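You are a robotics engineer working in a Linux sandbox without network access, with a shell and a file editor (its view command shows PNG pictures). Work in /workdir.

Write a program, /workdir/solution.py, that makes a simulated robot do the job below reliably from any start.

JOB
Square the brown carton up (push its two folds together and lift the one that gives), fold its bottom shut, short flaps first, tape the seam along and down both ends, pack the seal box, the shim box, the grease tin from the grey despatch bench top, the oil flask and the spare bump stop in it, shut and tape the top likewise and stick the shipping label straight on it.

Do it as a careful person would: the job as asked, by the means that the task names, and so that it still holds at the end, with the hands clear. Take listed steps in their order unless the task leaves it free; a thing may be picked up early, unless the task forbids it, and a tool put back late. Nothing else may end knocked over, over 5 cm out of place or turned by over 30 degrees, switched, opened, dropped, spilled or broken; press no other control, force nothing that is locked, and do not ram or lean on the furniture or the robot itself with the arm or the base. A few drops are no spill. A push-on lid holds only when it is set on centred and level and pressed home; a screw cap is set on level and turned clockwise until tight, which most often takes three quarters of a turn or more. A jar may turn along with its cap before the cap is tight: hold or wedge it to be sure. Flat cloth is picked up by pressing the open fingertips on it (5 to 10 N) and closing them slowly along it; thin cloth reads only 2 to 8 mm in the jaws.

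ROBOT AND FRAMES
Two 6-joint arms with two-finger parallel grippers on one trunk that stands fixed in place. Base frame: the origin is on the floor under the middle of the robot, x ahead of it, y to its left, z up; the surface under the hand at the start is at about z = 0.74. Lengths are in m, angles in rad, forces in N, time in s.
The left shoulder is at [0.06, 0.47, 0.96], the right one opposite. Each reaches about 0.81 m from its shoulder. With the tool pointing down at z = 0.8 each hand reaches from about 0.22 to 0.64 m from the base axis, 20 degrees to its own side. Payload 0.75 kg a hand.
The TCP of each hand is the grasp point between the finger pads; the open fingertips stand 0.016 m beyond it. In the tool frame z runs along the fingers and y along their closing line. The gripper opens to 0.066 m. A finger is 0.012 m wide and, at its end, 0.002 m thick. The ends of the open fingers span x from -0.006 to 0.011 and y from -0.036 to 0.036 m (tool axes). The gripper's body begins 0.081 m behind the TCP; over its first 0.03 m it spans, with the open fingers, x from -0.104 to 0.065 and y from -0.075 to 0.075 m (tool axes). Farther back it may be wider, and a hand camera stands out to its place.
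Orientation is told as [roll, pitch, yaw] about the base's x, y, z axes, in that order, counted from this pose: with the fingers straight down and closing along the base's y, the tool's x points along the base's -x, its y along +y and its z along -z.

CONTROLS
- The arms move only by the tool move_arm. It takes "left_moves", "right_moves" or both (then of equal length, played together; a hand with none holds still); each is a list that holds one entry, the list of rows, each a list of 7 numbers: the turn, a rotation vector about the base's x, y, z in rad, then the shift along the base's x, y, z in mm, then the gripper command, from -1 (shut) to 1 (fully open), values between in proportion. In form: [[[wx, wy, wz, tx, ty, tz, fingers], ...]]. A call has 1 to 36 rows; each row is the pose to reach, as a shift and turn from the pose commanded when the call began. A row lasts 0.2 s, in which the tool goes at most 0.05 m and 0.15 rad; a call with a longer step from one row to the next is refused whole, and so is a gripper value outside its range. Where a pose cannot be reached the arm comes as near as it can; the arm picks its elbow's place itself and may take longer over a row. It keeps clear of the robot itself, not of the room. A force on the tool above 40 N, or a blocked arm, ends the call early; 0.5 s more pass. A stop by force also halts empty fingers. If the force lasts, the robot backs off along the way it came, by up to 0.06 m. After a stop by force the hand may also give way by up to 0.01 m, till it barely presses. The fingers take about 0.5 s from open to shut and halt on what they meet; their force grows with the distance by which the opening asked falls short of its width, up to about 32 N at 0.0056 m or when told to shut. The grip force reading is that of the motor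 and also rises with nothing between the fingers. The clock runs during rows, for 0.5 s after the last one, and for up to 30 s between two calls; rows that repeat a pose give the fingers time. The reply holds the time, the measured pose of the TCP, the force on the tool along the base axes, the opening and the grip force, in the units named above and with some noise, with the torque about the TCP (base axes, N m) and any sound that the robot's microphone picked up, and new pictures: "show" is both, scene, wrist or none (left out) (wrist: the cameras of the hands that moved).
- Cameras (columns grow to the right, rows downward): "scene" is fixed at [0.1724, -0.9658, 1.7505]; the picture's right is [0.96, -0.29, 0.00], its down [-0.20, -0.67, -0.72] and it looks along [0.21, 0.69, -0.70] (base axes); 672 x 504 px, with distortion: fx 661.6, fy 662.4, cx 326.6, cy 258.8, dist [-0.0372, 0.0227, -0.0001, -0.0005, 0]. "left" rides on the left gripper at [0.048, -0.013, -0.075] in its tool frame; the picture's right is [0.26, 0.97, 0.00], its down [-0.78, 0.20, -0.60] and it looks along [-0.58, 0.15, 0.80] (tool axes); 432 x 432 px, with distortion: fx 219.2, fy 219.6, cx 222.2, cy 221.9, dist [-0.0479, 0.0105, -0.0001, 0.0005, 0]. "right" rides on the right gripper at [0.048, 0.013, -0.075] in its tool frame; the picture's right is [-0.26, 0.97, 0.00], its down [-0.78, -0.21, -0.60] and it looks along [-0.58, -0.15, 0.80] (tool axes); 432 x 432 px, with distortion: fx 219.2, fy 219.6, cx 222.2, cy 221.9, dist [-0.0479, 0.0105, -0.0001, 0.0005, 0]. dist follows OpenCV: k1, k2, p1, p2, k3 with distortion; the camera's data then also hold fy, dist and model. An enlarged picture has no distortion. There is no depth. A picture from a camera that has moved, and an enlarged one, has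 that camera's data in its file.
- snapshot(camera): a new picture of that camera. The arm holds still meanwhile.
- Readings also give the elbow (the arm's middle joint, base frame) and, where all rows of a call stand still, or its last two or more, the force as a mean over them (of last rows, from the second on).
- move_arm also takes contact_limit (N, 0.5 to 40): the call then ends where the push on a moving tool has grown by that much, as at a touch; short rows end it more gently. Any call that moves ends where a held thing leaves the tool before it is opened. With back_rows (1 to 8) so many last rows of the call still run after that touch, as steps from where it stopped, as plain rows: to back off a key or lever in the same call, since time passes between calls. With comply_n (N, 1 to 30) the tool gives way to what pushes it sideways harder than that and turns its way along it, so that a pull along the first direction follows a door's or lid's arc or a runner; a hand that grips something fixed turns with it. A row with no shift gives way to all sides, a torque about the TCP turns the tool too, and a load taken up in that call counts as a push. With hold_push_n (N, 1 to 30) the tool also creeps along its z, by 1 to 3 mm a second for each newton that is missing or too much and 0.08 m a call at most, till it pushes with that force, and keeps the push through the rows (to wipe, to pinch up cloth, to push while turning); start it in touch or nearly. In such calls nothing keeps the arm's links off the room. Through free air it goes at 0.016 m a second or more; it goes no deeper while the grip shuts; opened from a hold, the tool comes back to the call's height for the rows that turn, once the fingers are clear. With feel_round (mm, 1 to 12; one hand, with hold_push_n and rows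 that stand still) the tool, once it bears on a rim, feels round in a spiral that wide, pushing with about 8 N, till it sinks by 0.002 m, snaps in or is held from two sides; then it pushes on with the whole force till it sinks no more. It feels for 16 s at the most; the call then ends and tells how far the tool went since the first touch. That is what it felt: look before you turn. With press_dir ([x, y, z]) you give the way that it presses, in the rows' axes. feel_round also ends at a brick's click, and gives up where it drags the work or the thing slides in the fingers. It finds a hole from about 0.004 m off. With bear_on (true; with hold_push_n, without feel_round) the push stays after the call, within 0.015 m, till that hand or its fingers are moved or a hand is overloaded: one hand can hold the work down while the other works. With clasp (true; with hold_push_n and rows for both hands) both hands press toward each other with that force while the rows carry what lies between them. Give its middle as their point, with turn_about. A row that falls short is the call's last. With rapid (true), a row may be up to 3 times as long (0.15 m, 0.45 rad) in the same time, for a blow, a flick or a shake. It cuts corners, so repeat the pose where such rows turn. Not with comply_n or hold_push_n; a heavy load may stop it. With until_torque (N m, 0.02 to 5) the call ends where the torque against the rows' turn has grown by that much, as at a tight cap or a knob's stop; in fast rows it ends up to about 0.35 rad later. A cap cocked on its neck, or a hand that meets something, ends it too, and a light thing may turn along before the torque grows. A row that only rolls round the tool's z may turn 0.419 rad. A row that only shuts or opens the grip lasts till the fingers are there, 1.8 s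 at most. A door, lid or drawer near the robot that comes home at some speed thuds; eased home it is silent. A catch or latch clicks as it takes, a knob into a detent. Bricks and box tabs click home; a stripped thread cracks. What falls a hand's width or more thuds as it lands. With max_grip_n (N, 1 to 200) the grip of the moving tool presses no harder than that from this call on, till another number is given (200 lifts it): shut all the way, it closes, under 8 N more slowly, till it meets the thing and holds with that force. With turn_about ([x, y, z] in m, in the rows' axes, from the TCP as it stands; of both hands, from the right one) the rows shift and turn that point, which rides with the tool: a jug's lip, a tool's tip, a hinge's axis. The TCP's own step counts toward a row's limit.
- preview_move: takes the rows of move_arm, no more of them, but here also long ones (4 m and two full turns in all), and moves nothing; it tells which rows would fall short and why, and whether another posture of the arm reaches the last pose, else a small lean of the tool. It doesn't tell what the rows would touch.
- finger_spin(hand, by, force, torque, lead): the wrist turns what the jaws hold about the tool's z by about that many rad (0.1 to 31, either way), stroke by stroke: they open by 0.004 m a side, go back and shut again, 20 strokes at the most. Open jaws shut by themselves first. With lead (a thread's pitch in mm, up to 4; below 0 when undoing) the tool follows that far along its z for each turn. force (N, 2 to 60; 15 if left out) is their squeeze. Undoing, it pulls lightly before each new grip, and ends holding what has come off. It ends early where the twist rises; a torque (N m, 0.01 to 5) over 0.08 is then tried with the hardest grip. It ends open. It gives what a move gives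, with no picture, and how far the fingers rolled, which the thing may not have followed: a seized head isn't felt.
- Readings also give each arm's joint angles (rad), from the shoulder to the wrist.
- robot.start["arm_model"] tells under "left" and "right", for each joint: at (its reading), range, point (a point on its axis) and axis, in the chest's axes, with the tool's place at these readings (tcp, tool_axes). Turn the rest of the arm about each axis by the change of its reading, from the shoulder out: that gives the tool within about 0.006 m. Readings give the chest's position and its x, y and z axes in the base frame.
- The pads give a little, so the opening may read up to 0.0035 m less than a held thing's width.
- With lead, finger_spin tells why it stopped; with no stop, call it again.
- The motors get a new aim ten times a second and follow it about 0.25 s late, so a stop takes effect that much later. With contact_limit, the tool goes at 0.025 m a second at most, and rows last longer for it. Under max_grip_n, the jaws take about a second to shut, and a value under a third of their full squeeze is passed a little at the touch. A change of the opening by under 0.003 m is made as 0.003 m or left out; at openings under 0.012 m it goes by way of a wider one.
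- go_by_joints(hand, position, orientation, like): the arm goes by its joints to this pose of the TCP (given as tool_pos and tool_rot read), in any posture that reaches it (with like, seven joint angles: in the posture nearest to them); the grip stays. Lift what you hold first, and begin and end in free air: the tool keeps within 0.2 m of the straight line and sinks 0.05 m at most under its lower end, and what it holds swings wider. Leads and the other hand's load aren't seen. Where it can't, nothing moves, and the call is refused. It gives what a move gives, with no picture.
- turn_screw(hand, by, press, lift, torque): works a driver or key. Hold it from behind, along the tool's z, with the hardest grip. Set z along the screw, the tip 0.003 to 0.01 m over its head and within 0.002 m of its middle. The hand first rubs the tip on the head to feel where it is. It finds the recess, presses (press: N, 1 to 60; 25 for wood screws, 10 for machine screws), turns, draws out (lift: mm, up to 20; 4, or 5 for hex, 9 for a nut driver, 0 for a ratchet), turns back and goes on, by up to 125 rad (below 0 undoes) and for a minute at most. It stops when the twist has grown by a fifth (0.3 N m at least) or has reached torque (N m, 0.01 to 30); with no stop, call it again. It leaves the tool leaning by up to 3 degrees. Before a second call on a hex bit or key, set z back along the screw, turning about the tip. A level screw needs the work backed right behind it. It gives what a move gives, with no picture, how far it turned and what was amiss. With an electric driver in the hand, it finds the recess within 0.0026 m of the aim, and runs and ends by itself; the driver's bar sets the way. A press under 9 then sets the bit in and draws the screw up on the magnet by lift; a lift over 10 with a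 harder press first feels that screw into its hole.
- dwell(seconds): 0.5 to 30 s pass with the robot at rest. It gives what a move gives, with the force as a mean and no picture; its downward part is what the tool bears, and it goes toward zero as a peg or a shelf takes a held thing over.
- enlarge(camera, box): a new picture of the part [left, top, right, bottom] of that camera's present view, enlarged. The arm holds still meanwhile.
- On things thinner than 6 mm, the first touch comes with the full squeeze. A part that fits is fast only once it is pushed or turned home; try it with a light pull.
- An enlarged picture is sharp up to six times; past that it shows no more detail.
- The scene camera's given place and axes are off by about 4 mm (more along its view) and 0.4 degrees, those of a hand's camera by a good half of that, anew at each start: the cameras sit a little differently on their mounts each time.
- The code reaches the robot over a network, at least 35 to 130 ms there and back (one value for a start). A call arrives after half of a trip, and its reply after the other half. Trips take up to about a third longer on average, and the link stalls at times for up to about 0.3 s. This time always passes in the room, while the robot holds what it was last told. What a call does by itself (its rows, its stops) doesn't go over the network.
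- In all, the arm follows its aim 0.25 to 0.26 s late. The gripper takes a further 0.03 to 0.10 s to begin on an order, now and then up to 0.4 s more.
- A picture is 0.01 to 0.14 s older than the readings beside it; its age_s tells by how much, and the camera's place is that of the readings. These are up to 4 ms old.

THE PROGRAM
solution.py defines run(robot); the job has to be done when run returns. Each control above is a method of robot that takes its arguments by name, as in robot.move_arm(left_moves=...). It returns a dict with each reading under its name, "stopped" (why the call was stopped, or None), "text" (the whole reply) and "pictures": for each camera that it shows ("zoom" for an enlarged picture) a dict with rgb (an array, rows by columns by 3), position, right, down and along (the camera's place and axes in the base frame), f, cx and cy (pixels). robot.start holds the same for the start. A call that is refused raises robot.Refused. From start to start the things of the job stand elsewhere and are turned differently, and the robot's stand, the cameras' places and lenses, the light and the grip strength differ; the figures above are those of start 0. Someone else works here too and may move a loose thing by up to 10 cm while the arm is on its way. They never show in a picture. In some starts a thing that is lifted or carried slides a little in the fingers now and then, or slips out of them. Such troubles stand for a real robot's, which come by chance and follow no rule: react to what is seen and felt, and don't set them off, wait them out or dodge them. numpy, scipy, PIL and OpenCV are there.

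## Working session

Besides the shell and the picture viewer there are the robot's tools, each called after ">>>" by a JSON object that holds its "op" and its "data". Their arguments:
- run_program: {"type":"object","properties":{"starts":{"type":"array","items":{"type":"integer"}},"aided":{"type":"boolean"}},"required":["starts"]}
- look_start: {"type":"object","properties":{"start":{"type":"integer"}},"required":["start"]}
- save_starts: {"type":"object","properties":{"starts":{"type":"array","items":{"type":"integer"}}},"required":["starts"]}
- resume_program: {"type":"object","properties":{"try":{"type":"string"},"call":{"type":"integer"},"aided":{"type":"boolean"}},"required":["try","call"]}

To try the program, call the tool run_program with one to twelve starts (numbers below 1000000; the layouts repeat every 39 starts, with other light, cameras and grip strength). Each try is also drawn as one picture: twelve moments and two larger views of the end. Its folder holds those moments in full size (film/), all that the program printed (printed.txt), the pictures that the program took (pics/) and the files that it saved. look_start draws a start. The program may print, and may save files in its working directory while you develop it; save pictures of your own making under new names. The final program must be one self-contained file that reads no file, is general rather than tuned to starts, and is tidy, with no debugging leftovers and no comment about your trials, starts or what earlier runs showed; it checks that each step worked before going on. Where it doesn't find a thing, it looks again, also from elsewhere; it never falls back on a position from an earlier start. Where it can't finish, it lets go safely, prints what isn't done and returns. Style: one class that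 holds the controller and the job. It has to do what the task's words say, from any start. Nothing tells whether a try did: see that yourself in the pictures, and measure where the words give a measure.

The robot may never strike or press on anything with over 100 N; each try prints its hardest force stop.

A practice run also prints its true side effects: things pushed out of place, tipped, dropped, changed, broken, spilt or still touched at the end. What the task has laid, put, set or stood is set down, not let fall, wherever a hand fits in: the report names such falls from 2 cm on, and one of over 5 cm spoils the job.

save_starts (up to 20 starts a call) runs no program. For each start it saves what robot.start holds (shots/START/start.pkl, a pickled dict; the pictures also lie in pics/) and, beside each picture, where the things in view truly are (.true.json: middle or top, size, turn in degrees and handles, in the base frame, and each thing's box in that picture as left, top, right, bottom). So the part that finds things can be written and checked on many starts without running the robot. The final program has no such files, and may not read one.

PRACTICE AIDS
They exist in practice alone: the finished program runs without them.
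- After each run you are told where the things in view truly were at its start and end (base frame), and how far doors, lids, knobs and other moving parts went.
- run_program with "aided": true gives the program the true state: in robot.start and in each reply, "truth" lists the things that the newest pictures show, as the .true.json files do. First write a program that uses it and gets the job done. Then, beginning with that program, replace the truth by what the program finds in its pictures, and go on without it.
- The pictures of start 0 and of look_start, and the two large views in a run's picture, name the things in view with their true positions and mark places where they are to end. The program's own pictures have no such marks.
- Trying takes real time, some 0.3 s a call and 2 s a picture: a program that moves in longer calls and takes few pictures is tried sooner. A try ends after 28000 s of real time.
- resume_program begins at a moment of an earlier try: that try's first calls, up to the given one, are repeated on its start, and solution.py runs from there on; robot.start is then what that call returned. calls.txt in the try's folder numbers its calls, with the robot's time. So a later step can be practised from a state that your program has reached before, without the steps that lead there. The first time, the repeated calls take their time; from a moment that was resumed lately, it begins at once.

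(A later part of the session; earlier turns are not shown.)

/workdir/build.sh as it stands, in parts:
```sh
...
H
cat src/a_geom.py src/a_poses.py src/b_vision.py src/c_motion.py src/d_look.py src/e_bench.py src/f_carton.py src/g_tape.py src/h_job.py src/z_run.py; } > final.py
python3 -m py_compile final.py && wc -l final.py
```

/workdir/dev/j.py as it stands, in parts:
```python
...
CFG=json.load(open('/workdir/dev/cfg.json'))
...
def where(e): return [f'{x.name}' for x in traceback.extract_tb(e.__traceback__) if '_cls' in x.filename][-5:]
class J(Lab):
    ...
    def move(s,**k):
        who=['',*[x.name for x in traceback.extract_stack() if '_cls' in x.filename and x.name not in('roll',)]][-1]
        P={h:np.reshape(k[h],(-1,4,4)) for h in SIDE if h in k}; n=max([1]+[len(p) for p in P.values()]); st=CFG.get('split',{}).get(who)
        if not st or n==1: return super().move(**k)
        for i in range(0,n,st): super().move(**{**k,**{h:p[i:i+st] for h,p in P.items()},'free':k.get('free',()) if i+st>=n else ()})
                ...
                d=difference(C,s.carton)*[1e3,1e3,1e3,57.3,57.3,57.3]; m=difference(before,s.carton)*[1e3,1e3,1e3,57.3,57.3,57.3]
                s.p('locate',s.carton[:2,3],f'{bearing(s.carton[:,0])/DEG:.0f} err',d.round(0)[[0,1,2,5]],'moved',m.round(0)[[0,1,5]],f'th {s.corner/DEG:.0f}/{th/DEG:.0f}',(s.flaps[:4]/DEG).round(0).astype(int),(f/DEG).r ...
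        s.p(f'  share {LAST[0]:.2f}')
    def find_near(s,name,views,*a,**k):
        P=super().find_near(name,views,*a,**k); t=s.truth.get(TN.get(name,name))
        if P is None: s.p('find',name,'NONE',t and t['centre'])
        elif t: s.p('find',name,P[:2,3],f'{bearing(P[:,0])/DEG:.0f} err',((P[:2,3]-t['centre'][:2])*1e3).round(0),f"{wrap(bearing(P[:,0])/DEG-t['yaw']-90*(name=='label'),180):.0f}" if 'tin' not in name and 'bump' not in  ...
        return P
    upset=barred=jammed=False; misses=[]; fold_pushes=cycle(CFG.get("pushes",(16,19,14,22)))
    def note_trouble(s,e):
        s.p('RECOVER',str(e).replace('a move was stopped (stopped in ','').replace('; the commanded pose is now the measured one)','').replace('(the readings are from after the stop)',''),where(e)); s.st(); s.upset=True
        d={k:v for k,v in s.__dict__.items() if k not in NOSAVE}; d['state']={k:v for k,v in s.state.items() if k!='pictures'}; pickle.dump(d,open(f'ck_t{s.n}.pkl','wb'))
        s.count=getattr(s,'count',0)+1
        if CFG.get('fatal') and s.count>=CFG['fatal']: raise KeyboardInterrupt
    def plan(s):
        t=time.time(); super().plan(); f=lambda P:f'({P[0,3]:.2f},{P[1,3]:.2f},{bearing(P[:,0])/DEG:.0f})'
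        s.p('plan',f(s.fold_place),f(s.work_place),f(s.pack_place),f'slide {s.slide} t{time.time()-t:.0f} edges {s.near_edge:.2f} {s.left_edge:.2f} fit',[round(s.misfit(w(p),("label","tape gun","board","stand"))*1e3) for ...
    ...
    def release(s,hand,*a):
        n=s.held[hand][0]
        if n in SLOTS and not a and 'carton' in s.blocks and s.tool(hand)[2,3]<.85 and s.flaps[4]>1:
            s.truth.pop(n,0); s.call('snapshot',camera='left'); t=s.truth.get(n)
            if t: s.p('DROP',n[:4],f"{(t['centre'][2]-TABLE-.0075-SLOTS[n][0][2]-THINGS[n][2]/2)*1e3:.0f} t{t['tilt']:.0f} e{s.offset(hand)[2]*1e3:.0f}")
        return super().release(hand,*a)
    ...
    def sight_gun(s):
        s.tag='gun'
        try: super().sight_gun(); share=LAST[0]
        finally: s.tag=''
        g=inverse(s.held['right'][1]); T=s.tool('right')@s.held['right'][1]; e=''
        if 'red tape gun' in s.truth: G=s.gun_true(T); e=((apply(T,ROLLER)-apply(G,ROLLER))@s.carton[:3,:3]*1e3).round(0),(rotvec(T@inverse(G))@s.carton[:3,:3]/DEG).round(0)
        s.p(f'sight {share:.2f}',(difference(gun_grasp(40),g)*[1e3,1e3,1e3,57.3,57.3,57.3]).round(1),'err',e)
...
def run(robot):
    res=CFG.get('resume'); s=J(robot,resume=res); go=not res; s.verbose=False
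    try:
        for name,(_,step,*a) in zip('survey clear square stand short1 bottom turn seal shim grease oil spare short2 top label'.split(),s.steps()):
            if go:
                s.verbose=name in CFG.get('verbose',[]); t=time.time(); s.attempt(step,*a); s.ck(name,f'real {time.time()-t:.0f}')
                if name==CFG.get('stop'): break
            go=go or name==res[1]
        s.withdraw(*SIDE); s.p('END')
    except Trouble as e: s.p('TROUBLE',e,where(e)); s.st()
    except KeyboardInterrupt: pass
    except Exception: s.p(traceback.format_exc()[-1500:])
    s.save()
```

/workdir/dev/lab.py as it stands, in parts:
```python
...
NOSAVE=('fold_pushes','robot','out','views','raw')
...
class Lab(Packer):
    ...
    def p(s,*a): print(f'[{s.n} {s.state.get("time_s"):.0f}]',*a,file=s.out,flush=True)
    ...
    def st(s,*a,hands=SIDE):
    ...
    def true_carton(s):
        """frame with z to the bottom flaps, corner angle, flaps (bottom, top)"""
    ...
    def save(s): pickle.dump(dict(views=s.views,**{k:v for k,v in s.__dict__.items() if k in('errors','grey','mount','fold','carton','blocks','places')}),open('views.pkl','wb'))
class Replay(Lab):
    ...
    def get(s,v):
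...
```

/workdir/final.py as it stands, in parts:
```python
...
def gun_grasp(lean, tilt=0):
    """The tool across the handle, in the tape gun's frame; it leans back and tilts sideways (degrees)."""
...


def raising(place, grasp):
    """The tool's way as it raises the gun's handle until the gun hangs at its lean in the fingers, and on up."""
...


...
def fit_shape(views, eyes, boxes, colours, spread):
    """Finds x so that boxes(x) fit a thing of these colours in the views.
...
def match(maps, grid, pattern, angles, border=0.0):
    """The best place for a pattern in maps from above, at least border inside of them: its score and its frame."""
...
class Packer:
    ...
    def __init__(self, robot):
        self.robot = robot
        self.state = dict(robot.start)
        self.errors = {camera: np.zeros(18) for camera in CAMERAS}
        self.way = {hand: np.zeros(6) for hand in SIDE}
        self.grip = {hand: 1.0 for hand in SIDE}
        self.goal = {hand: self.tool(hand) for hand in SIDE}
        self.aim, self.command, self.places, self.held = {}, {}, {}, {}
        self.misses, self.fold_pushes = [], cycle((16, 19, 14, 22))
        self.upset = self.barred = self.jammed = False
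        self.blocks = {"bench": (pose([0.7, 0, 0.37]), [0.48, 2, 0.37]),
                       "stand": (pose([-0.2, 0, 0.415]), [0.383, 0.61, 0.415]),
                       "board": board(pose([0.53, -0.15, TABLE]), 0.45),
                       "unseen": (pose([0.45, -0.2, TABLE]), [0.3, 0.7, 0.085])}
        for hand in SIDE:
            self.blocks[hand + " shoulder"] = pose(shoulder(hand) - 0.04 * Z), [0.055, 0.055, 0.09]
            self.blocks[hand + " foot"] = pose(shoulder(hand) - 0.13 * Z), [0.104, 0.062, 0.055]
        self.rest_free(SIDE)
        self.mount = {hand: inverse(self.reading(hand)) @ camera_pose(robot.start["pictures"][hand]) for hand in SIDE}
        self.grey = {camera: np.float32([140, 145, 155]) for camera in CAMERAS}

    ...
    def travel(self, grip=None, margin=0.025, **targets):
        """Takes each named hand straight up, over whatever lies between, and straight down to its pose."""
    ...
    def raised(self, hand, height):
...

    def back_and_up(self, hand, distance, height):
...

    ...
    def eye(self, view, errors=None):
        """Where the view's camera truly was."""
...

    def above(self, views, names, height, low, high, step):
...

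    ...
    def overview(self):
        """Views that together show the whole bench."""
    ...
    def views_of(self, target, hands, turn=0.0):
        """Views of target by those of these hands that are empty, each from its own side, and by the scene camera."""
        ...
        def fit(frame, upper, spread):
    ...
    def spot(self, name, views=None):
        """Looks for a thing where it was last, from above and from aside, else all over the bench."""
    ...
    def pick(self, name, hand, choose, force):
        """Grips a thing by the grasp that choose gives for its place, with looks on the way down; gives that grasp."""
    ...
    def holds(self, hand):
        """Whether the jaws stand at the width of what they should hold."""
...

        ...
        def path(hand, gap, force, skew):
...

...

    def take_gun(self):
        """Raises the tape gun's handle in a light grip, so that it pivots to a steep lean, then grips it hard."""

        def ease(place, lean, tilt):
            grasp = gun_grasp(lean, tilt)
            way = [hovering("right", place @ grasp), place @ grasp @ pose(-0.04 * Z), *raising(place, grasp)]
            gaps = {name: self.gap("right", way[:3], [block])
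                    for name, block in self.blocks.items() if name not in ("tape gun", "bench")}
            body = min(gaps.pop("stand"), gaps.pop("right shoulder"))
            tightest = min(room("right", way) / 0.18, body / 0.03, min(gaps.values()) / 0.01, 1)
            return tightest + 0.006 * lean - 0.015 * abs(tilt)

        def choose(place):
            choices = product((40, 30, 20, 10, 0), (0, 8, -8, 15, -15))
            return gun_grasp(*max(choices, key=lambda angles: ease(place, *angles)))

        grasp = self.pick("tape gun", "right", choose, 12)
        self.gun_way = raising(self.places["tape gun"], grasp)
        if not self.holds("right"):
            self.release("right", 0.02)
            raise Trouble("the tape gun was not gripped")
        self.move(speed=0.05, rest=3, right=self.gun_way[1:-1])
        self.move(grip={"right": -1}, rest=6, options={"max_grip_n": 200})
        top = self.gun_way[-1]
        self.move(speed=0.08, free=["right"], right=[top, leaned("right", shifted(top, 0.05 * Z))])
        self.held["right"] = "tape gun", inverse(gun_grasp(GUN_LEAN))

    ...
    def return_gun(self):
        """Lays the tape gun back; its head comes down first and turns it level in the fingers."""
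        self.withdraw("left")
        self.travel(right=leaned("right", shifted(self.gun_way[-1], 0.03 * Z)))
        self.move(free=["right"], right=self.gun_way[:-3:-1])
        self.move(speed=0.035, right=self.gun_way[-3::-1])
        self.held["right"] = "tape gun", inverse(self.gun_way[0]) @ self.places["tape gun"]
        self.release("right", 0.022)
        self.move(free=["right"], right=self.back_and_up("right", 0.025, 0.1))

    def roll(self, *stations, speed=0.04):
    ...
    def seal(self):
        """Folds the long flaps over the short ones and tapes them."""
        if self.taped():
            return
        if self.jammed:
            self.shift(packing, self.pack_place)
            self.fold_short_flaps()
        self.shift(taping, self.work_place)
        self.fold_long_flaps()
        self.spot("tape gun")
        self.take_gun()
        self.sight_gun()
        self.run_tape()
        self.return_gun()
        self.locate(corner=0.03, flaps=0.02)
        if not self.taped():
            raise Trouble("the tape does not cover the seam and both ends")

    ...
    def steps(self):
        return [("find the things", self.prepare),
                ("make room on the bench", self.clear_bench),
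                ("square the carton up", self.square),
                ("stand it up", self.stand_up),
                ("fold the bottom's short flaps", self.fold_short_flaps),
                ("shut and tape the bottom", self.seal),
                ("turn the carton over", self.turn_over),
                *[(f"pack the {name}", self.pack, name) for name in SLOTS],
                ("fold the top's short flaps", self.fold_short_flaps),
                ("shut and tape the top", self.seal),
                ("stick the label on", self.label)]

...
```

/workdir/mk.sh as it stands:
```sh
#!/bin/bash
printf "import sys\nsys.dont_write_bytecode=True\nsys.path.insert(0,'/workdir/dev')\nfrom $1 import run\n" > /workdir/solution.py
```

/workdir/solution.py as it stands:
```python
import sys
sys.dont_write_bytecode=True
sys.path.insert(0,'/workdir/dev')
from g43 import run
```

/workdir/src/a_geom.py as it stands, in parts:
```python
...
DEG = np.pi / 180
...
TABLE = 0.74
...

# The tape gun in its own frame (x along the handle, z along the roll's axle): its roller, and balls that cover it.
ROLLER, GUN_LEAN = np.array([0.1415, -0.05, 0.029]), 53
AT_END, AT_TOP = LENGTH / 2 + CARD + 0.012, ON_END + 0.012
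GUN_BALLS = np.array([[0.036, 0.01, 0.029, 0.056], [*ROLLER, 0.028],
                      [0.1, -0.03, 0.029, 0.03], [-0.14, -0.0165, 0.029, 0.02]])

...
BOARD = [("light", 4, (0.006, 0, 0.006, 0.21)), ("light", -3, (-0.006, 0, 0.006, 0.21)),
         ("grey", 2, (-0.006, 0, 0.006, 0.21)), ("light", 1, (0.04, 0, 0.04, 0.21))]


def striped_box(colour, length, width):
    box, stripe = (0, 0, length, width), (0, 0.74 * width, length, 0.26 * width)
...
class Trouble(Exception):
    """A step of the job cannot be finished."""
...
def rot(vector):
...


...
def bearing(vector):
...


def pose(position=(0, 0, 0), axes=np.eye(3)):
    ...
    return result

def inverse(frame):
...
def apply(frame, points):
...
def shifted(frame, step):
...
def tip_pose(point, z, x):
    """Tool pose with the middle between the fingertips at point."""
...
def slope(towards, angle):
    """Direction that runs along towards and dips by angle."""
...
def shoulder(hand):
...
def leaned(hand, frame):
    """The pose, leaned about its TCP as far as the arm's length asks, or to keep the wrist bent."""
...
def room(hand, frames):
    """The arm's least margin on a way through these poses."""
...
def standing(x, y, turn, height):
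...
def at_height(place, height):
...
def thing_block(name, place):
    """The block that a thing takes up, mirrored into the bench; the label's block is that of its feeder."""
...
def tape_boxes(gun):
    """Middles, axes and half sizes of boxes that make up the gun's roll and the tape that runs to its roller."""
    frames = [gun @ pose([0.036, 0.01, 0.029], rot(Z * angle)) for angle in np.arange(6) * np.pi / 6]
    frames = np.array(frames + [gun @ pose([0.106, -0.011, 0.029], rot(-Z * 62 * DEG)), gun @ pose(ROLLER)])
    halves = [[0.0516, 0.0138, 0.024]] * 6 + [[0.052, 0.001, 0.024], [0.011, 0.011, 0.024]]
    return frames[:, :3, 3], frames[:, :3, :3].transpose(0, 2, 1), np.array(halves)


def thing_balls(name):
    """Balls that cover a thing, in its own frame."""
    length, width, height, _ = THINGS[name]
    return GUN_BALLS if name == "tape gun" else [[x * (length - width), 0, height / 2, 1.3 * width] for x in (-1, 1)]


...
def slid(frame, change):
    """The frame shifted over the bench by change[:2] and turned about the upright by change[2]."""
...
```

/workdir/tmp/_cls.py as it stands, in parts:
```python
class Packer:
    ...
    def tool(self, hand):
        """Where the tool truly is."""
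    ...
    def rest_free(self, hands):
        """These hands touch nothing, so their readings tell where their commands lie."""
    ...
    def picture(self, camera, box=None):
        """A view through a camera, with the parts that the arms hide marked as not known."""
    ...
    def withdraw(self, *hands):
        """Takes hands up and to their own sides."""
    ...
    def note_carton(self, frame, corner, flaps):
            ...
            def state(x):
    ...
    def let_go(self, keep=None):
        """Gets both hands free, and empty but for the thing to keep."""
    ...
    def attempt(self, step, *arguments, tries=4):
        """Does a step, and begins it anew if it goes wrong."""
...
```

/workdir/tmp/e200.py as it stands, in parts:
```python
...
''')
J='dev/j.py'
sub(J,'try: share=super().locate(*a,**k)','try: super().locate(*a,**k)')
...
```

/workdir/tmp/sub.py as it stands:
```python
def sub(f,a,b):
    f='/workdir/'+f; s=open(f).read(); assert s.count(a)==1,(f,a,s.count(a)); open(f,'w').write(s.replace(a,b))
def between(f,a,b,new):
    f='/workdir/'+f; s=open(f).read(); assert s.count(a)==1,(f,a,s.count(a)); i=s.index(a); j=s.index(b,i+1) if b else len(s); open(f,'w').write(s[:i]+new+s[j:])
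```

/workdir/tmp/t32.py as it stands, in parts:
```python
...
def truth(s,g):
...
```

```bash
cd /workdir && cp -r src tmp/src_125 && python3 - <<'E'
import sys; sys.path.insert(0,'tmp')
from sub import *
sub('src/a_geom.py','''# The tape gun in its own frame (x along the handle, z along the roll's axle): its roller, and balls that cover it.
ROLLER, GUN_LEAN = np.array([0.1415, -0.05, 0.029]), 53
''','''# The tape gun in its own frame (x along the handle, z along the axle): its roll, its roller and balls that cover it.
ROLL, ROLLER, GUN_LEAN = np.array([0.036, 0.01, 0.029]), np.array([0.1415, -0.05, 0.029]), 53
''')
sub('src/a_geom.py','''GUN_BALLS = np.array([[0.036, 0.01, 0.029, 0.056], [*ROLLER, 0.028],
                      [0.1, -0.03, 0.029, 0.03], [-0.14, -0.0165, 0.029, 0.02]])''','''GUN_BALLS = np.array([[*ROLL, 0.056], [*ROLLER, 0.028], [0.1, -0.03, 0.029, 0.03], [-0.14, -0.0165, 0.029, 0.02]])''')
sub('src/a_geom.py','''gun @ pose([0.036, 0.01, 0.029], rot(Z * angle))''','''gun @ pose(ROLL, rot(Z * angle))''')
sub('src/a_geom.py','''("light", 1, (0.04, 0, 0.04, 0.21))]
''','''("light", 1, (0.04, 0, 0.04, 0.21))]
GUN_ON_RIM = [("tape", 1, (0.02, 0, 0.065, 0.02)), ("tape", -1, (0.02, 0, 0.065, 0.05), (0.02, 0, 0.065, 0.03)),
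              ("tape", -0.5, (-0.12, 0, 0.05, 0.02)), ("red", 1, (-0.12, 0, 0.05, 0.015))]
''')
sub('src/a_geom.py','''def thing_balls(name):''','''def on_rim(place, side):
    """The tape gun's frame when its roll stands on its rim at a place, with the roller up (side 1) or down (-1)."""
    lean, height = {1: (20, 0.052), -1: (-6, 0.059)}[side]
    return at_height(place, height) @ pose(axes=rot(-Y * lean * DEG) @ rot(-X * side * np.pi / 2)) @ pose(-ROLL)


def thing_balls(name):''')
sub('src/c_motion.py','''self.misses, self.fold_pushes = [], cycle((16, 19, 14, 22))''','''self.misses, self.gun_home, self.fold_pushes = [], None, cycle((16, 19, 14, 22))''')
sub('src/g_tape.py','''    def take_gun(self):
''','''    def right_gun(self):
        """Tips a tape gun that has fallen on the rim of its roll over on to its side."""
        maps, grid = self.above(self.overview(), ["tape", "red"], TABLE + 0.05, (0.2, -0.9), (0.8, 0), 0.004)
        place = match(maps, grid, GUN_ON_RIM, np.arange(0, 360, 10) * DEG)[1]
        views, fits = self.views_of(place[:3, 3], ["right"]), []
        for side in (1, -1):
            x, score = fit_shape(views, [self.eye(view) for view in views],
                                 lambda x: tape_boxes(on_rim(slid(place, x), side)), ("tape", "red"), [0.02, 0.02, 0.2])
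            fits.append((score, on_rim(slid(place, x), side)))
        score, gun = max(fits, key=lambda fit: fit[0])
        if score < 0.4:
            raise Trouble("the tape gun was not found")
        self.places["tape gun"] = standing(*gun[:2, 3], bearing(gun[:, 0]), 0)
        self.blocks["tape gun"] = gun @ pose(0.029 * Z), [0.1535, 0.0625, 0.029]
        top = apply(gun, ROLL) + 0.03 * Z
        spots = [top + 0.05 * gun[:3, 2] + 0.08 * Z, top + 0.05 * gun[:3, 2], top - 0.045 * gun[:3, 2]]
        way = [leaned("right", tip_pose(spot, slope(top - shoulder("right"), 60 * DEG), -Z)) for spot in spots]
        self.travel(grip={"right": -1}, right=way[0])
        self.move(speed=0.04, right=way[1:])
        self.move(free=["right"], right=self.raised("right", 0.1))

    def find_gun(self):
        try:
            self.spot("tape gun")
        except Trouble:
            self.right_gun()
            self.spot("tape gun")

    def take_gun(self):
''')
sub('src/g_tape.py','''            choices = product((40, 30, 20, 10, 0), (0, 8, -8, 15, -15))
            return gun_grasp(*max(choices, key=lambda angles: ease(place, *angles)))

        grasp = self.pick("tape gun", "right", choose, 12)
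        self.gun_way = raising(self.places["tape gun"], grasp)
        if not self.holds("right"):
            self.release("right", 0.02)
            raise Trouble("the tape gun was not gripped")
        self.move(speed=0.05, rest=3, right=self.gun_way[1:-1])
        self.move(grip={"right": -1}, rest=6, options={"max_grip_n": 200})
        top = self.gun_way[-1]
        self.move(speed=0.08, free=["right"], right=[top, leaned("right", shifted(top, 0.05 * Z))])
''','''            places = [place] if self.gun_home is None else [place, self.gun_home]
            choices = product((40, 30, 20, 10, 0), (0, 8, -8, 15, -15))
            return gun_grasp(*max(choices, key=lambda angles: min(ease(frame, *angles) for frame in places)))

        self.find_gun()
        grasp = self.pick("tape gun", "right", choose, 12)
        self.gun_home = self.places["tape gun"] if self.gun_home is None else self.gun_home
        self.gun_way, way = raising(self.gun_home, grasp), raising(self.places["tape gun"], grasp)
        if not self.holds("right"):
            self.release("right", 0.02)
            raise Trouble("the tape gun was not gripped")
        self.move(speed=0.05, rest=3, right=way[1:-1])
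        self.move(grip={"right": -1}, rest=6, options={"max_grip_n": 200})
        self.move(speed=0.08, free=["right"], right=[way[-1], leaned("right", shifted(way[-1], 0.05 * Z))])
''')
sub('src/g_tape.py','''        self.gun_home = self.places["tape gun"] if self.gun_home is None else self.gun_home
        self.gun_way, way = raising(self.gun_home, grasp), raising(self.places["tape gun"], grasp)
        if not self.holds("right"):
            self.release("right", 0.02)
            raise Trouble("the tape gun was not gripped")
''','''        if not self.holds("right"):
            self.release("right", 0.02)
            raise Trouble("the tape gun was not gripped")
        self.gun_home = self.places["tape gun"] if self.gun_home is None else self.gun_home
        self.gun_way, way = raising(self.gun_home, grasp), raising(self.places["tape gun"], grasp)
''')
sub('src/g_tape.py','''inverse(self.gun_way[0]) @ self.places["tape gun"]
        self.release("right", 0.022)
        self.move(free=["right"], right=self.back_and_up("right", 0.025, 0.1))
''','''inverse(self.gun_way[0]) @ self.gun_home
        self.gun_home = None
        self.release("right", 0.022)
        self.move(free=["right"], right=self.back_and_up("right", 0.025, 0.1))

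    def tidy_gun(self):
        """Takes the tape gun back to its place if it slipped out on the way there."""
        if self.gun_home is not None:
            self.take_gun()
            self.return_gun()
''')
sub('src/g_tape.py','''        self.spot("tape gun")
        self.take_gun()
        self.sight_gun()''','''        self.take_gun()
        self.sight_gun()''')
sub('src/h_job.py','''                ("turn the carton over", self.turn_over),''','''                ("put the tape gun back", self.tidy_gun),
                ("turn the carton over", self.turn_over),''')
sub('src/h_job.py','''                ("stick the label on", self.label)]''','''                ("stick the label on", self.label),
                ("put the tape gun back", self.tidy_gun)]''')
sub('dev/j.py',"bottom turn seal shim grease oil spare short2 top label'","bottom gun1 turn seal shim grease oil spare short2 top label gun2'")
sub('dev/j.py',"upset=barred=jammed=False;","gun_home=None; upset=barred=jammed=False;")
E
./build.sh; awk 'length>120' final.py; ./cfg.sh '{"fatal":6,"stop":"survey"}'
```

```text
2284 final.py
```

>>> {"op": "run_program", "data": {"starts": [43], "aided": true}}

```text
start 43: the program ran to its end; ended at 113 s after 66 calls; force stops 0; side effects: none; picture: runs/134_start43/film.png
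truly, at the start (base frame, m): brown carton middle [0.411, -0.306, 0.742], turned -100.0 degrees; seal box middle [0.334, 0.146, 0.756], turned 15.0 degrees; brown carton inside top [0.367, -0.298, 0.828], turned -100.0 degrees; shim box middle [0.26, -0.079, 0.751], turned 85.0 degrees; grease tin middle [0.344, -0.108, 0.753], turned -83.0 degrees; oil flask middle [0.389, -0.007, 0.755], turned 24.0 degrees; spare bump stop middle [0.441, 0.099, 0.76], turned 37.0 degrees; shipping label middle [0.525, -0.005, 0.815], turned -90.0 degrees; label feeder middle [0.551, -0.005, 0.777], turned -90.0 degrees; brown carton back wall middle [0.38, -0.473, 0.752], turned to 178.0 degrees (shut 90.0, open 0.0); brown carton back top flap middle [0.473, -0.49, 0.752], turned to 0.0 degrees (shut 90.0, open 0.0); brown carton right wall middle [0.374, -0.508, 0.745], turned to 2.0 degrees (shut 90.0, open 0.0); brown carton right top flap middle [0.463, -0.524, 0.745], turned to -0.0 degrees (shut 90.0, open 0.0); brown carton back bottom flap middle [0.288, -0.457, 0.752], turned to 0.0 degrees (shut 90.0, open 0.0); brown carton left bottom flap middle [0.329, -0.256, 0.749], turned to 0.0 degrees (shut 90.0, open 0.0); brown carton right bottom flap middle [0.286, -0.492, 0.745], turned to -0.0 degrees (shut 90.0, open 0.0)
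truly, at the end (base frame, m): brown carton middle [0.411, -0.306, 0.742], turned -100.0 degrees; brown carton inside top [0.367, -0.298, 0.828], turned -100.0 degrees; shim box middle [0.26, -0.079, 0.751], turned 85.0 degrees; grease tin middle [0.344, -0.108, 0.753], turned -83.0 degrees; oil flask middle [0.389, -0.007, 0.755], turned 24.0 degrees; shipping label middle [0.525, -0.005, 0.815], turned -90.0 degrees; brown carton back bottom flap middle [0.288, -0.457, 0.752], turned to 0.0 degrees (shut 90.0, open 0.0); brown carton right bottom flap middle [0.286, -0.492, 0.745], turned to -0.0 degrees (shut 90.0, open 0.0); brown carton back wall middle [0.38, -0.473, 0.752], turned to 178.0 degrees (shut 90.0, open 0.0); brown carton right wall middle [0.374, -0.508, 0.745], turned to 2.0 degrees (shut 90.0, open 0.0); brown carton back top flap middle [0.473, -0.49, 0.752], turned to 0.0 degrees (shut 90.0, open 0.0); brown carton front bottom flap middle [0.318, -0.289, 0.742], turned to 0.0 degrees (shut 90.0, open 0.0); brown carton right top flap middle [0.463, -0.524, 0.745], turned to -0.0 degrees (shut 90.0, open 0.0); brown carton left bottom flap middle [0.329, -0.256, 0.749], turned to 0.0 degrees (shut 90.0, open 0.0); red tape gun middle [0.398, -0.698, 0.769], turned 5.0 degrees; brown carton left wall middle [0.417, -0.272, 0.749], turned to 2.0 degrees (shut 90.0, open 0.0)
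truly, parts that move: brown carton back wall turns from 90 (shut) to 0 (open) degrees: 178 at the start, 178 to 178 on the way, 178 at the end; brown carton back top flap turns from 90 (shut) to 0 (open) degrees: 0 at the start, 0 to 0 on the way, 0 at the end; brown carton right wall turns from 90 (shut) to 0 (open) degrees: 2 at the start, 2 to 2 on the way, 2 at the end; brown carton right top flap turns from 90 (shut) to 0 (open) degrees: -0 at the start, -0 to -0 on the way, -0 at the end; brown carton back bottom flap turns from 90 (shut) to 0 (open) degrees: 0 at the start, 0 to 0 on the way, 0 at the end; brown carton left bottom flap turns from 90 (shut) to 0 (open) degrees: 0 at the start, 0 to 0 on the way, 0 at the end; brown carton right bottom flap turns from 90 (shut) to 0 (open) degrees: -0 at the start, -0 to -0 on the way, -0 at the end; brown carton left wall turns from 90 (shut) to 0 (open) degrees: 2 at the start, 2 to 2 on the way, 2 at the end
```

```bash
cd /workdir && cat > dev/g44.py <<'E'
from j import *
def run(robot):
    s=J(robot,resume=('134_start43','survey')); s.way={h:np.zeros(6) for h in SIDE}; s.rest_free(SIDE); s.goal={h:s.tool(h) for h in SIDE}
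    s.grip={'left':1,'right':1}; s.gun_home=s.places['tape gun']; s.truth={}; s.picture('scene'); C,th,f=s.true_carton()
    s.note_carton(C,np.pi/2,np.r_[SHUT,OPEN])
    for n in SLOTS:
        if n in s.truth: t=s.truth[n]; s.places[n]=standing(*t['centre'][:2],t['yaw']*DEG,0); s.blocks[n]=thing_block(n,s.places[n])
    s.places['tape gun']=standing(.45,-.62,.5,0); s.blocks['tape gun']=thing_block('tape gun',s.places['tape gun'])
    s.p(s.truth.get('red tape gun')); s.verbose=False
    old=s.right_gun
    def rg():
        s.p('right_gun'); s.verbose=True
        try: old()
        finally: s.p('score',LAST[0],s.blocks['tape gun'][0].round(3).tolist()); s.verbose=False; s.picture('scene'); s.p(s.truth.get('red tape gun'))
    s.right_gun=rg
    try: s.attempt(s.tidy_gun); s.withdraw(*SIDE); s.picture('scene'); s.p(s.truth.get('red tape gun'))
    except Trouble as e: s.p('TROUBLE',e,where(e))
    except KeyboardInterrupt: pass
    except Exception: s.p(traceback.format_exc()[-1500:])
    s.save()
E
echo '{"fatal":2}' > dev/cfg.json; ./mk.sh g44
```

```text
(no output)
```

>>> {"op": "resume_program", "data": {"try": "125_start43", "call": 382, "aided": true}}

```text
start 43: the program ran to its end; ended at 761 s after 51 calls; force stops 0; side effects: none; picture: runs/135_start43/film.png
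truly, at the start (base frame, m): brown carton middle [0.411, -0.306, 0.742], turned -100.0 degrees; seal box middle [0.334, 0.146, 0.756], turned 15.0 degrees; brown carton inside top [0.367, -0.298, 0.828], turned -100.0 degrees; shim box middle [0.26, -0.079, 0.751], turned 85.0 degrees; grease tin middle [0.344, -0.108, 0.753], turned -83.0 degrees; oil flask middle [0.389, -0.007, 0.755], turned 24.0 degrees; spare bump stop middle [0.441, 0.099, 0.76], turned 37.0 degrees; shipping label middle [0.525, -0.005, 0.815], turned -90.0 degrees; label feeder middle [0.551, -0.005, 0.777], turned -90.0 degrees; brown carton back wall middle [0.38, -0.473, 0.752], turned to 178.0 degrees (shut 90.0, open 0.0); brown carton back top flap middle [0.473, -0.49, 0.752], turned to 0.0 degrees (shut 90.0, open 0.0); brown carton right wall middle [0.374, -0.508, 0.745], turned to 2.0 degrees (shut 90.0, open 0.0); brown carton right top flap middle [0.463, -0.524, 0.745], turned to -0.0 degrees (shut 90.0, open 0.0); brown carton back bottom flap middle [0.288, -0.457, 0.752], turned to 0.0 degrees (shut 90.0, open 0.0); brown carton left bottom flap middle [0.329, -0.256, 0.749], turned to 0.0 degrees (shut 90.0, open 0.0); brown carton right bottom flap middle [0.286, -0.492, 0.745], turned to -0.0 degrees (shut 90.0, open 0.0)
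truly, at the end (base frame, m): brown carton middle [0.298, -0.19, 0.876], turned -33.0 degrees; seal box middle [0.447, 0.202, 0.756], turned -36.0 degrees; brown carton inside top [0.346, -0.118, 0.921], turned -33.0 degrees; shim box middle [0.561, 0.196, 0.751], turned 140.0 degrees; grease tin middle [0.232, 0.22, 0.753], turned -163.0 degrees; oil flask middle [0.516, 0.122, 0.755], turned -38.0 degrees; spare bump stop middle [0.248, 0.14, 0.76], turned -44.0 degrees; shipping label middle [0.525, -0.005, 0.815], turned -90.0 degrees; brown carton front bottom flap middle [0.322, -0.154, 0.927], turned to 90.3 degrees (shut 90.0, open 0.0); brown carton left bottom flap middle [0.282, -0.078, 0.922], turned to 91.2 degrees (shut 90.0, open 0.0); brown carton left wall middle [0.247, -0.052, 0.876], turned to 87.8 degrees (shut 90.0, open 0.0); brown carton right bottom flap middle [0.415, -0.162, 0.918], turned to 96.8 degrees (shut 90.0, open 0.0); brown carton back bottom flap middle [0.375, -0.085, 0.927], turned to 90.4 degrees (shut 90.0, open 0.0); brown carton front top flap middle [0.298, -0.19, 0.783], turned to 0.6 degrees (shut 90.0, open 0.0); brown carton right wall middle [0.45, -0.187, 0.876], turned to 87.8 degrees (shut 90.0, open 0.0); brown carton left top flap middle [0.247, -0.052, 0.787], turned to 0.0 degrees (shut 90.0, open 0.0)
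truly, parts that move: brown carton back wall turns from 90 (shut) to 0 (open) degrees: 178 at the start, 92.2 to 178 on the way, 92.2 at the end; brown carton back top flap turns from 90 (shut) to 0 (open) degrees: 0 at the start, 0 to 1.1 on the way, 1.1 at the end; brown carton right wall turns from 90 (shut) to 0 (open) degrees: 2 at the start, 2 to 87.8 on the way, 87.8 at the end; brown carton right top flap turns from 90 (shut) to 0 (open) degrees: -0 at the start, -0 to -0 on the way, -0 at the end; brown carton back bottom flap turns from 90 (shut) to 0 (open) degrees: 0 at the start, 0 to 90.4 on the way, 90.4 at the end; brown carton left bottom flap turns from 90 (shut) to 0 (open) degrees: 0 at the start, 0 to 91.2 on the way, 91.2 at the end; brown carton right bottom flap turns from 90 (shut) to 0 (open) degrees: -0 at the start, -0 to 96.8 on the way, 96.8 at the end; brown carton left wall turns from 90 (shut) to 0 (open) degrees: 87.8 at the start, 87.8 to 87.8 on the way, 87.8 at the end
```

```bash
cd /workdir && cut -c1-330 runs/135_start43/log.txt
```

```text
[66 698] None
[69 703] find tape gun NONE [0.498, -0.801, 0.767]
[72 706] find tape gun NONE [0.496, -0.799, 0.767]
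[75 710] find tape gun NONE [0.496, -0.799, 0.767]
[93 733] find tape gun NONE [0.495, -0.799, 0.767]
[93 733] right_gun
[115 760] score 1.7287280155642255e-05 [[0.878, -0.479, 0.0, 0.45], [0.479, 0.878, 0.0, -0.62], [0.0, 0.0, 1.0, 0.74], [0.0, 0.0, 0.0, 1.0]]
[116 760] {'name': 'red tape gun', 'centre': [0.487, -0.791, 0.767], 'size': [0.307, 0.125, 0.058], 'yaw': 32.0, 'tilt': 174, 'foot_top_z': [0.725, 0.81], 'handles': [[0.399, -0.826, 0.761]]}
[116 760] RECOVER the tape gun was not found ['attempt', 'tidy_gun', 'take_gun', 'find_gun', 'right_gun']
[116 760] L [0.259 0.241 1.059] e[-1.  1. -1.] F[ 4 -4  2] o0.0659 R [ 0.183 -0.266  1.032] e[-0. -2. -1.] F[3 3 3] o0.0659
[116 760] ception, another exception occurred:

Traceback (most recent call last):
  File "/workdir/tmp/_cls.py", line 1316, in attempt
    return step(*arguments)
  File "/workdir/tmp/_cls.py", line 1073, in tidy_gun
    self.take_gun()
    ~~~~~~~~~~~~~^^
  File "/workdir/tmp/_cls.py", line 1033, in take_gun
    self.find_gun()
    ~~~~~~~~~~~~~^^
  File "/workdir/tmp/_cls.py", line 1013, in find_gun
    self.right_gun()
    ~~~~~~~~~~~~~~^^
  File "/workdir/dev/g44.py", line 13, in rg
    try: old()
         ~~~^^
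  File "/workdir/tmp/_cls.py", line 999, in right_gun
    raise Trouble("the tape gun was not found")
lab.Trouble: the tape gun was not found

During handling of the above exception, another exception occurred:

Traceback (most recent call last):
  File "/workdir/dev/g44.py", line 16, in run
    try: s.attempt(s.tidy_gun); s.withdraw(*SIDE); s.picture('scene'); s.p(s.truth.get('red tape gun'))
         ~~~~~~~~~^^^^^^^^^^^^
  File "/workdir/tmp/_cls.py", line 1318, in attempt
    self.note_trouble(trouble)
    ~~~~~~~~~~~~~~~~~^^^^^^^^^
  File "/workdir/dev/j.py", line 48, in note_trouble
    d={k:v for k,v in s.__dict__.items() if k not in NOSAVE}; d['state']={k:v for k,v in s.state.items() if k!='pictures'}; pickle.dump(d,open(f'ck_t{s.n}.pkl','wb'))
                                                                                                                            ~~~~~~~~~~~^^^^^^^^^^^^^^^^^^^^^^^^^^^^^^^
AttributeError: Can't get local object 'run.<locals>.rg'
```

```bash
cd /workdir && python3 - <<'E'
import sys; sys.path.insert(0,'tmp')
from sub import *
sub('dev/j.py',"if k not in NOSAVE}; d['state']={k:v for k,v in s.state.items() if k!='pictures'}; pickle.dump(d,open(f'ck_t","if k not in NOSAVE and not callable(v)}; d['state']={k:v for k,v in s.state.items() if k!='pictures'}; pickle.dump(d,open(f'ck_t")
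E
grep -h "gun" runs/12[6-9]_start43/log.txt runs/13[0-3]_start43/log.txt | cut -c1-200 | tail -12
```

```text
[95 724] 0.9 lever -59 grip 32.9 o 0.022 gun in hand [-16.5 -11.   -4.1   2.5  -0.4  -6.1]
[97 745] 20 lever -59 grip 32.2 o 0.022 gun in hand [-16.4 -10.6  -4.8   3.   -0.2  -5.7]
[99 748] 0.6 lever -32 grip 32.4 o 0.022 gun in hand [-15.8  -1.3  -4.3   1.8   0.3  -5.7]
[101 752] 1 lever -61 grip 33.0 o 0.022 gun in hand [-14.2 -13.6  -2.2   1.   -0.8  -5.5]
[103 756] 0.6 lever -32 grip 32.8 o 0.022 gun in hand [-15.6  -1.3  -3.9   1.2   0.6  -6.2]
[105 760] 1 lever -61 grip 32.7 o 0.022 gun in hand [-14.2 -13.7  -1.9   1.   -0.8  -5.6]
[107 764] 0.6 lever -32 grip 32.8 o 0.022 gun in hand [-16.   -2.5  -4.1   2.6   0.9  -5.8]
[109 768] 1 lever -61 grip 33.0 o 0.022 gun in hand [-14.5 -13.8  -1.4   0.8  -0.8  -5.6]
[112 777] 0 lever 25 grip 32.7 o 0.022 gun in hand [-13.   -5.   -3.1   1.4   2.7  -4.8]
[115 786] 1 lever -61 grip 32.3 o 0.0216 gun in hand [-14.9 -14.    0.8   0.9  -3.   -5.4]
[118 796] 0 lever 24 grip 31.9 o 0.0216 gun in hand [-16.2  -4.9   0.3   1.1   0.9  -4. ]
[121 804] 1 lever -61 grip 31.6 o 0.0216 gun in hand [-17.6 -13.3  -0.3   4.   -2.2  -5.7]
```

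>>> {"op": "resume_program", "data": {"try": "125_start43", "call": 387, "aided": true}}

```text
start 43: the program ran to its end; ended at 852 s after 108 calls; force stops 0; side effects: none; picture: runs/136_start43/film.png
truly, at the start (base frame, m): brown carton middle [0.411, -0.306, 0.742], turned -100.0 degrees; seal box middle [0.334, 0.146, 0.756], turned 15.0 degrees; brown carton inside top [0.367, -0.298, 0.828], turned -100.0 degrees; shim box middle [0.26, -0.079, 0.751], turned 85.0 degrees; grease tin middle [0.344, -0.108, 0.753], turned -83.0 degrees; oil flask middle [0.389, -0.007, 0.755], turned 24.0 degrees; spare bump stop middle [0.441, 0.099, 0.76], turned 37.0 degrees; shipping label middle [0.525, -0.005, 0.815], turned -90.0 degrees; label feeder middle [0.551, -0.005, 0.777], turned -90.0 degrees; brown carton back wall middle [0.38, -0.473, 0.752], turned to 178.0 degrees (shut 90.0, open 0.0); brown carton back top flap middle [0.473, -0.49, 0.752], turned to 0.0 degrees (shut 90.0, open 0.0); brown carton right wall middle [0.374, -0.508, 0.745], turned to 2.0 degrees (shut 90.0, open 0.0); brown carton right top flap middle [0.463, -0.524, 0.745], turned to -0.0 degrees (shut 90.0, open 0.0); brown carton back bottom flap middle [0.288, -0.457, 0.752], turned to 0.0 degrees (shut 90.0, open 0.0); brown carton left bottom flap middle [0.329, -0.256, 0.749], turned to 0.0 degrees (shut 90.0, open 0.0); brown carton right bottom flap middle [0.286, -0.492, 0.745], turned to -0.0 degrees (shut 90.0, open 0.0)
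truly, at the end (base frame, m): brown carton middle [0.298, -0.19, 0.876], turned -33.0 degrees; seal box middle [0.447, 0.202, 0.756], turned -36.0 degrees; shim box middle [0.561, 0.196, 0.751], turned 140.0 degrees; grease tin middle [0.232, 0.22, 0.753], turned -163.0 degrees; oil flask middle [0.516, 0.122, 0.755], turned -38.0 degrees; spare bump stop middle [0.248, 0.14, 0.76], turned -44.0 degrees; shipping label middle [0.525, -0.005, 0.815], turned -90.0 degrees; brown carton left wall middle [0.247, -0.052, 0.876], turned to 87.8 degrees (shut 90.0, open 0.0); brown carton left bottom flap middle [0.282, -0.078, 0.922], turned to 91.2 degrees (shut 90.0, open 0.0); brown carton front bottom flap middle [0.322, -0.154, 0.927], turned to 90.3 degrees (shut 90.0, open 0.0); brown carton back bottom flap middle [0.375, -0.085, 0.927], turned to 90.4 degrees (shut 90.0, open 0.0); brown carton back wall middle [0.399, -0.049, 0.876], turned to 92.2 degrees (shut 90.0, open 0.0); brown carton right bottom flap middle [0.415, -0.162, 0.918], turned to 96.8 degrees (shut 90.0, open 0.0); brown carton right wall middle [0.45, -0.187, 0.876], turned to 87.8 degrees (shut 90.0, open 0.0); brown carton left top flap middle [0.247, -0.052, 0.787], turned to 0.0 degrees (shut 90.0, open 0.0); brown carton front top flap middle [0.298, -0.19, 0.783], turned to 0.6 degrees (shut 90.0, open 0.0)
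truly, parts that move: brown carton back wall turns from 90 (shut) to 0 (open) degrees: 178 at the start, 92.2 to 178 on the way, 92.2 at the end; brown carton back top flap turns from 90 (shut) to 0 (open) degrees: 0 at the start, 0 to 1.1 on the way, 1.1 at the end; brown carton right wall turns from 90 (shut) to 0 (open) degrees: 2 at the start, 2 to 87.8 on the way, 87.8 at the end; brown carton right top flap turns from 90 (shut) to 0 (open) degrees: -0 at the start, -0 to -0 on the way, -0 at the end; brown carton back bottom flap turns from 90 (shut) to 0 (open) degrees: 0 at the start, 0 to 90.4 on the way, 90.4 at the end; brown carton left bottom flap turns from 90 (shut) to 0 (open) degrees: 0 at the start, 0 to 91.2 on the way, 91.2 at the end; brown carton right bottom flap turns from 90 (shut) to 0 (open) degrees: -0 at the start, -0 to 96.8 on the way, 96.8 at the end; brown carton left wall turns from 90 (shut) to 0 (open) degrees: 87.8 at the start, 87.8 to 87.8 on the way, 87.8 at the end
```

```bash
cd /workdir && cut -c1-330 runs/136_start43/log.txt
```

```text
[66 700] None
[69 705] find tape gun NONE [0.496, -0.798, 0.768]
[72 708] find tape gun NONE [0.496, -0.8, 0.767]
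[75 712] find tape gun NONE [0.496, -0.8, 0.767]
[93 735] find tape gun NONE [0.493, -0.797, 0.767]
[93 735] right_gun
[115 762] score 1.702158124459183e-05 [[0.878, -0.479, 0.0, 0.45], [0.479, 0.878, 0.0, -0.62], [0.0, 0.0, 1.0, 0.74], [0.0, 0.0, 0.0, 1.0]]
[116 762] {'name': 'red tape gun', 'centre': [0.486, -0.791, 0.767], 'size': [0.307, 0.125, 0.058], 'yaw': 32.0, 'tilt': 175, 'foot_top_z': [0.725, 0.81], 'handles': [[0.398, -0.825, 0.761]]}
[116 762] RECOVER the tape gun was not found ['attempt', 'tidy_gun', 'take_gun', 'find_gun', 'right_gun']
[116 762] L [0.259 0.241 1.06 ] e[-1.  1. -0.] F[ 3 -3  1] o0.0659 R [ 0.186 -0.265  1.032] e[ 0. -3. -1.] F[4 4 3] o0.0659
[124 772] locate [ 0.348 -0.12 ] -34 err [-0. -0.  1. -0.] moved [-0. -0. -0.] th 88/88 [91 92 89 89] [90 97 90 91  0  0  1  0]
[124 772]   share 0.91
[127 778] find tape gun NONE [0.476, -0.783, 0.767]
[130 781] find tape gun NONE [0.475, -0.781, 0.767]
[133 785] find tape gun NONE [0.474, -0.78, 0.768]
[151 808] find tape gun [ 0.397 -0.816] -178 err [-76. -36.] -27 tilt 175
[154 813] find tape gun [ 0.447 -0.742] 28 err [-19.  32.] -0 tilt 175
[157 819] find tape gun [ 0.448 -0.743] 28 err [-17.  30.] -0 tilt 176
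[160 822] find tape gun [ 0.444 -0.746] 28 err [-21.  27.] -0 tilt 176
[173 852] {'name': 'red tape gun', 'centre': [0.405, -0.729, 0.768], 'size': [0.307, 0.125, 0.058], 'yaw': 5.0, 'tilt': 174, 'foot_top_z': [0.725, 0.81], 'handles': [[0.311, -0.721, 0.761]]}
```

```bash
cd /workdir && cat > dev/g44.py <<'E'
from j import *
def run(robot):
    s=J(robot,resume=('134_start43','survey')); s.way={h:np.zeros(6) for h in SIDE}; s.rest_free(SIDE); s.goal={h:s.tool(h) for h in SIDE}
    s.grip={'left':1,'right':-1}; s.gun_home=s.places['tape gun']; s.note_carton(standing(.348,-.12,-34*DEG,ON_FLAPS),np.pi/2,np.r_[SHUT,OPEN]); del s.blocks['tape gun']
    for n,(x,y,a) in zip(SLOTS,((.447,.202,-36),(.561,.196,140),(.232,.22,0),(.516,.122,-38),(.248,.14,0))): s.places[n]=standing(x,y,a*DEG,0); s.blocks[n]=thing_block(n,s.places[n])
    s.held['right']='tape gun',inverse(gun_grasp(53)); s.gun_way=raising(s.gun_home,gun_grasp(40))
    def show(): s.picture('scene'); s.p(s.truth.get('red tape gun'))
    old=s.right_gun
    def rg():
        s.p('right_gun'); s.verbose=True
        try: old()
        finally: s.p('score',LAST[0],s.blocks['tape gun'][0][:3].round(3).tolist()); s.verbose=False; show()
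    s.right_gun=rg
    try:
        if CFG.get('drop'):
            x,y,a,side,up=CFG['drop']; T=on_rim(standing(x,y,a*DEG,0),side)@gun_grasp(53)
            s.travel(right=shifted(T,.12*Z)); s.move(right=shifted(T,up*Z)); s.st(); s.release('right',.03); s.move(right=s.back_and_up('right',.07,.1)); show()
        else:
            try: s.travel(right=leaned("right", shifted(s.gun_way[-1], 0.03 * Z))); s.p('no slip'); return
            except Trouble as e: s.p(e); s.let_go(); show()
        s.attempt(s.tidy_gun); s.withdraw(*SIDE); show()
    except Trouble as e: s.p('TROUBLE',e,where(e))
    except KeyboardInterrupt: pass
    except Exception: s.p(traceback.format_exc()[-1500:])
    s.save()
E
cd tmp; python3 - <<'E'
from ck import *
for side in (1,-1):
    r=[]
    for x,y,a in product((.4,.5),(-.5,-.6,-.7),range(0,360,30)):
        T=on_rim(standing(x,y,a*DEG,0),side)@gun_grasp(53); r.append((round(room('right',[shifted(T,.12*Z),shifted(T,.04*Z),shifted(T,.04*Z)@pose(-.07*Z)]),2),x,y,a))
    print(side,sorted(r)[::-1][:6],T[2,3])
E
cd ..; echo '{"fatal":1}' > dev/cfg.json; ./mk.sh g44
```

```text
1 [(np.float64(0.17), 0.5, -0.6, 330), (np.float64(0.17), 0.5, -0.7, 330), (np.float64(0.17), 0.4, -0.5, 330), (np.float64(0.17), 0.4, -0.6, 60), (np.float64(0.16), 0.5, -0.5, 60), (np.float64(0.16), 0.5, -0.7, 30)] 0.7902242832714245
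-1 [(np.float64(0.47), 0.5, -0.5, 300), (np.float64(0.47), 0.5, -0.5, 0), (np.float64(0.47), 0.4, -0.6, 270), (np.float64(0.46), 0.5, -0.7, 330), (np.float64(0.46), 0.4, -0.6, 0), (np.float64(0.46), 0.4, -0.7, 330)] 0.7807983899076177
```

>>> {"op": "resume_program", "data": {"try": "125_start43", "call": 377, "aided": true}}

```text
start 43: the program ran to its end; ended at 690 s after 2 calls; force stops 0; side effects: w gun is still touched; picture: runs/137_start43/film.png
truly, at the start (base frame, m): brown carton middle [0.411, -0.306, 0.742], turned -100.0 degrees; seal box middle [0.334, 0.146, 0.756], turned 15.0 degrees; brown carton inside top [0.367, -0.298, 0.828], turned -100.0 degrees; shim box middle [0.26, -0.079, 0.751], turned 85.0 degrees; grease tin middle [0.344, -0.108, 0.753], turned -83.0 degrees; oil flask middle [0.389, -0.007, 0.755], turned 24.0 degrees; spare bump stop middle [0.441, 0.099, 0.76], turned 37.0 degrees; shipping label middle [0.525, -0.005, 0.815], turned -90.0 degrees; label feeder middle [0.551, -0.005, 0.777], turned -90.0 degrees; brown carton back wall middle [0.38, -0.473, 0.752], turned to 178.0 degrees (shut 90.0, open 0.0); brown carton back top flap middle [0.473, -0.49, 0.752], turned to 0.0 degrees (shut 90.0, open 0.0); brown carton right wall middle [0.374, -0.508, 0.745], turned to 2.0 degrees (shut 90.0, open 0.0); brown carton right top flap middle [0.463, -0.524, 0.745], turned to -0.0 degrees (shut 90.0, open 0.0); brown carton back bottom flap middle [0.288, -0.457, 0.752], turned to 0.0 degrees (shut 90.0, open 0.0); brown carton left bottom flap middle [0.329, -0.256, 0.749], turned to 0.0 degrees (shut 90.0, open 0.0); brown carton right bottom flap middle [0.286, -0.492, 0.745], turned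 to -0.0 degrees (shut 90.0, open 0.0)
truly, at the end (base frame, m): brown carton middle [0.298, -0.19, 0.876], turned -33.0 degrees; seal box middle [0.447, 0.202, 0.756], turned -36.0 degrees; brown carton inside top [0.346, -0.118, 0.921], turned -33.0 degrees; shim box middle [0.561, 0.196, 0.751], turned 140.0 degrees; grease tin middle [0.232, 0.22, 0.753], turned -163.0 degrees; oil flask middle [0.516, 0.122, 0.755], turned -38.0 degrees; spare bump stop middle [0.248, 0.14, 0.76], turned -44.0 degrees; shipping label middle [0.525, -0.005, 0.815], turned -90.0 degrees; red tape gun middle [0.408, -0.692, 0.886], turned 6.0 degrees; brown carton left wall middle [0.247, -0.052, 0.876], turned to 87.8 degrees (shut 90.0, open 0.0); brown carton left bottom flap middle [0.282, -0.078, 0.922], turned to 91.2 degrees (shut 90.0, open 0.0); brown carton back wall middle [0.399, -0.049, 0.876], turned to 92.2 degrees (shut 90.0, open 0.0); brown carton back bottom flap middle [0.375, -0.085, 0.927], turned to 90.4 degrees (shut 90.0, open 0.0); brown carton left top flap middle [0.247, -0.052, 0.787], turned to 0.0 degrees (shut 90.0, open 0.0); brown carton front bottom flap middle [0.322, -0.154, 0.927], turned to 90.3 degrees (shut 90.0, open 0.0); brown carton back top flap middle [0.398, -0.05, 0.783], turned to 1.1 degrees (shut 90.0, open 0.0)
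truly, parts that move: brown carton back wall turns from 90 (shut) to 0 (open) degrees: 178 at the start, 92.2 to 178 on the way, 92.2 at the end; brown carton back top flap turns from 90 (shut) to 0 (open) degrees: 0 at the start, 0 to 1.1 on the way, 1.1 at the end; brown carton right wall turns from 90 (shut) to 0 (open) degrees: 2 at the start, 2 to 2 on the way, 2 at the end; brown carton right top flap turns from 90 (shut) to 0 (open) degrees: -0 at the start, -0 to -0 on the way, -0 at the end; brown carton back bottom flap turns from 90 (shut) to 0 (open) degrees: 0 at the start, 0 to 90.4 on the way, 90.4 at the end; brown carton left bottom flap turns from 90 (shut) to 0 (open) degrees: 0 at the start, 0 to 91.2 on the way, 91.2 at the end; brown carton right bottom flap turns from 90 (shut) to 0 (open) degrees: -0 at the start, -0 to -0 on the way, -0 at the end; brown carton left wall turns from 90 (shut) to 0 (open) degrees: 87.8 at the start, 87.8 to 87.8 on the way, 87.8 at the end
```

```bash
cd /workdir && cut -c1-330 runs/137_start43/log.txt
```

```text
[67 690] no slip
```

```bash
cd /workdir && echo '{"fatal":1,"drop":[0.5,-0.6,330,1,0.035]}' > dev/cfg.json
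```

```text
(no output)
```

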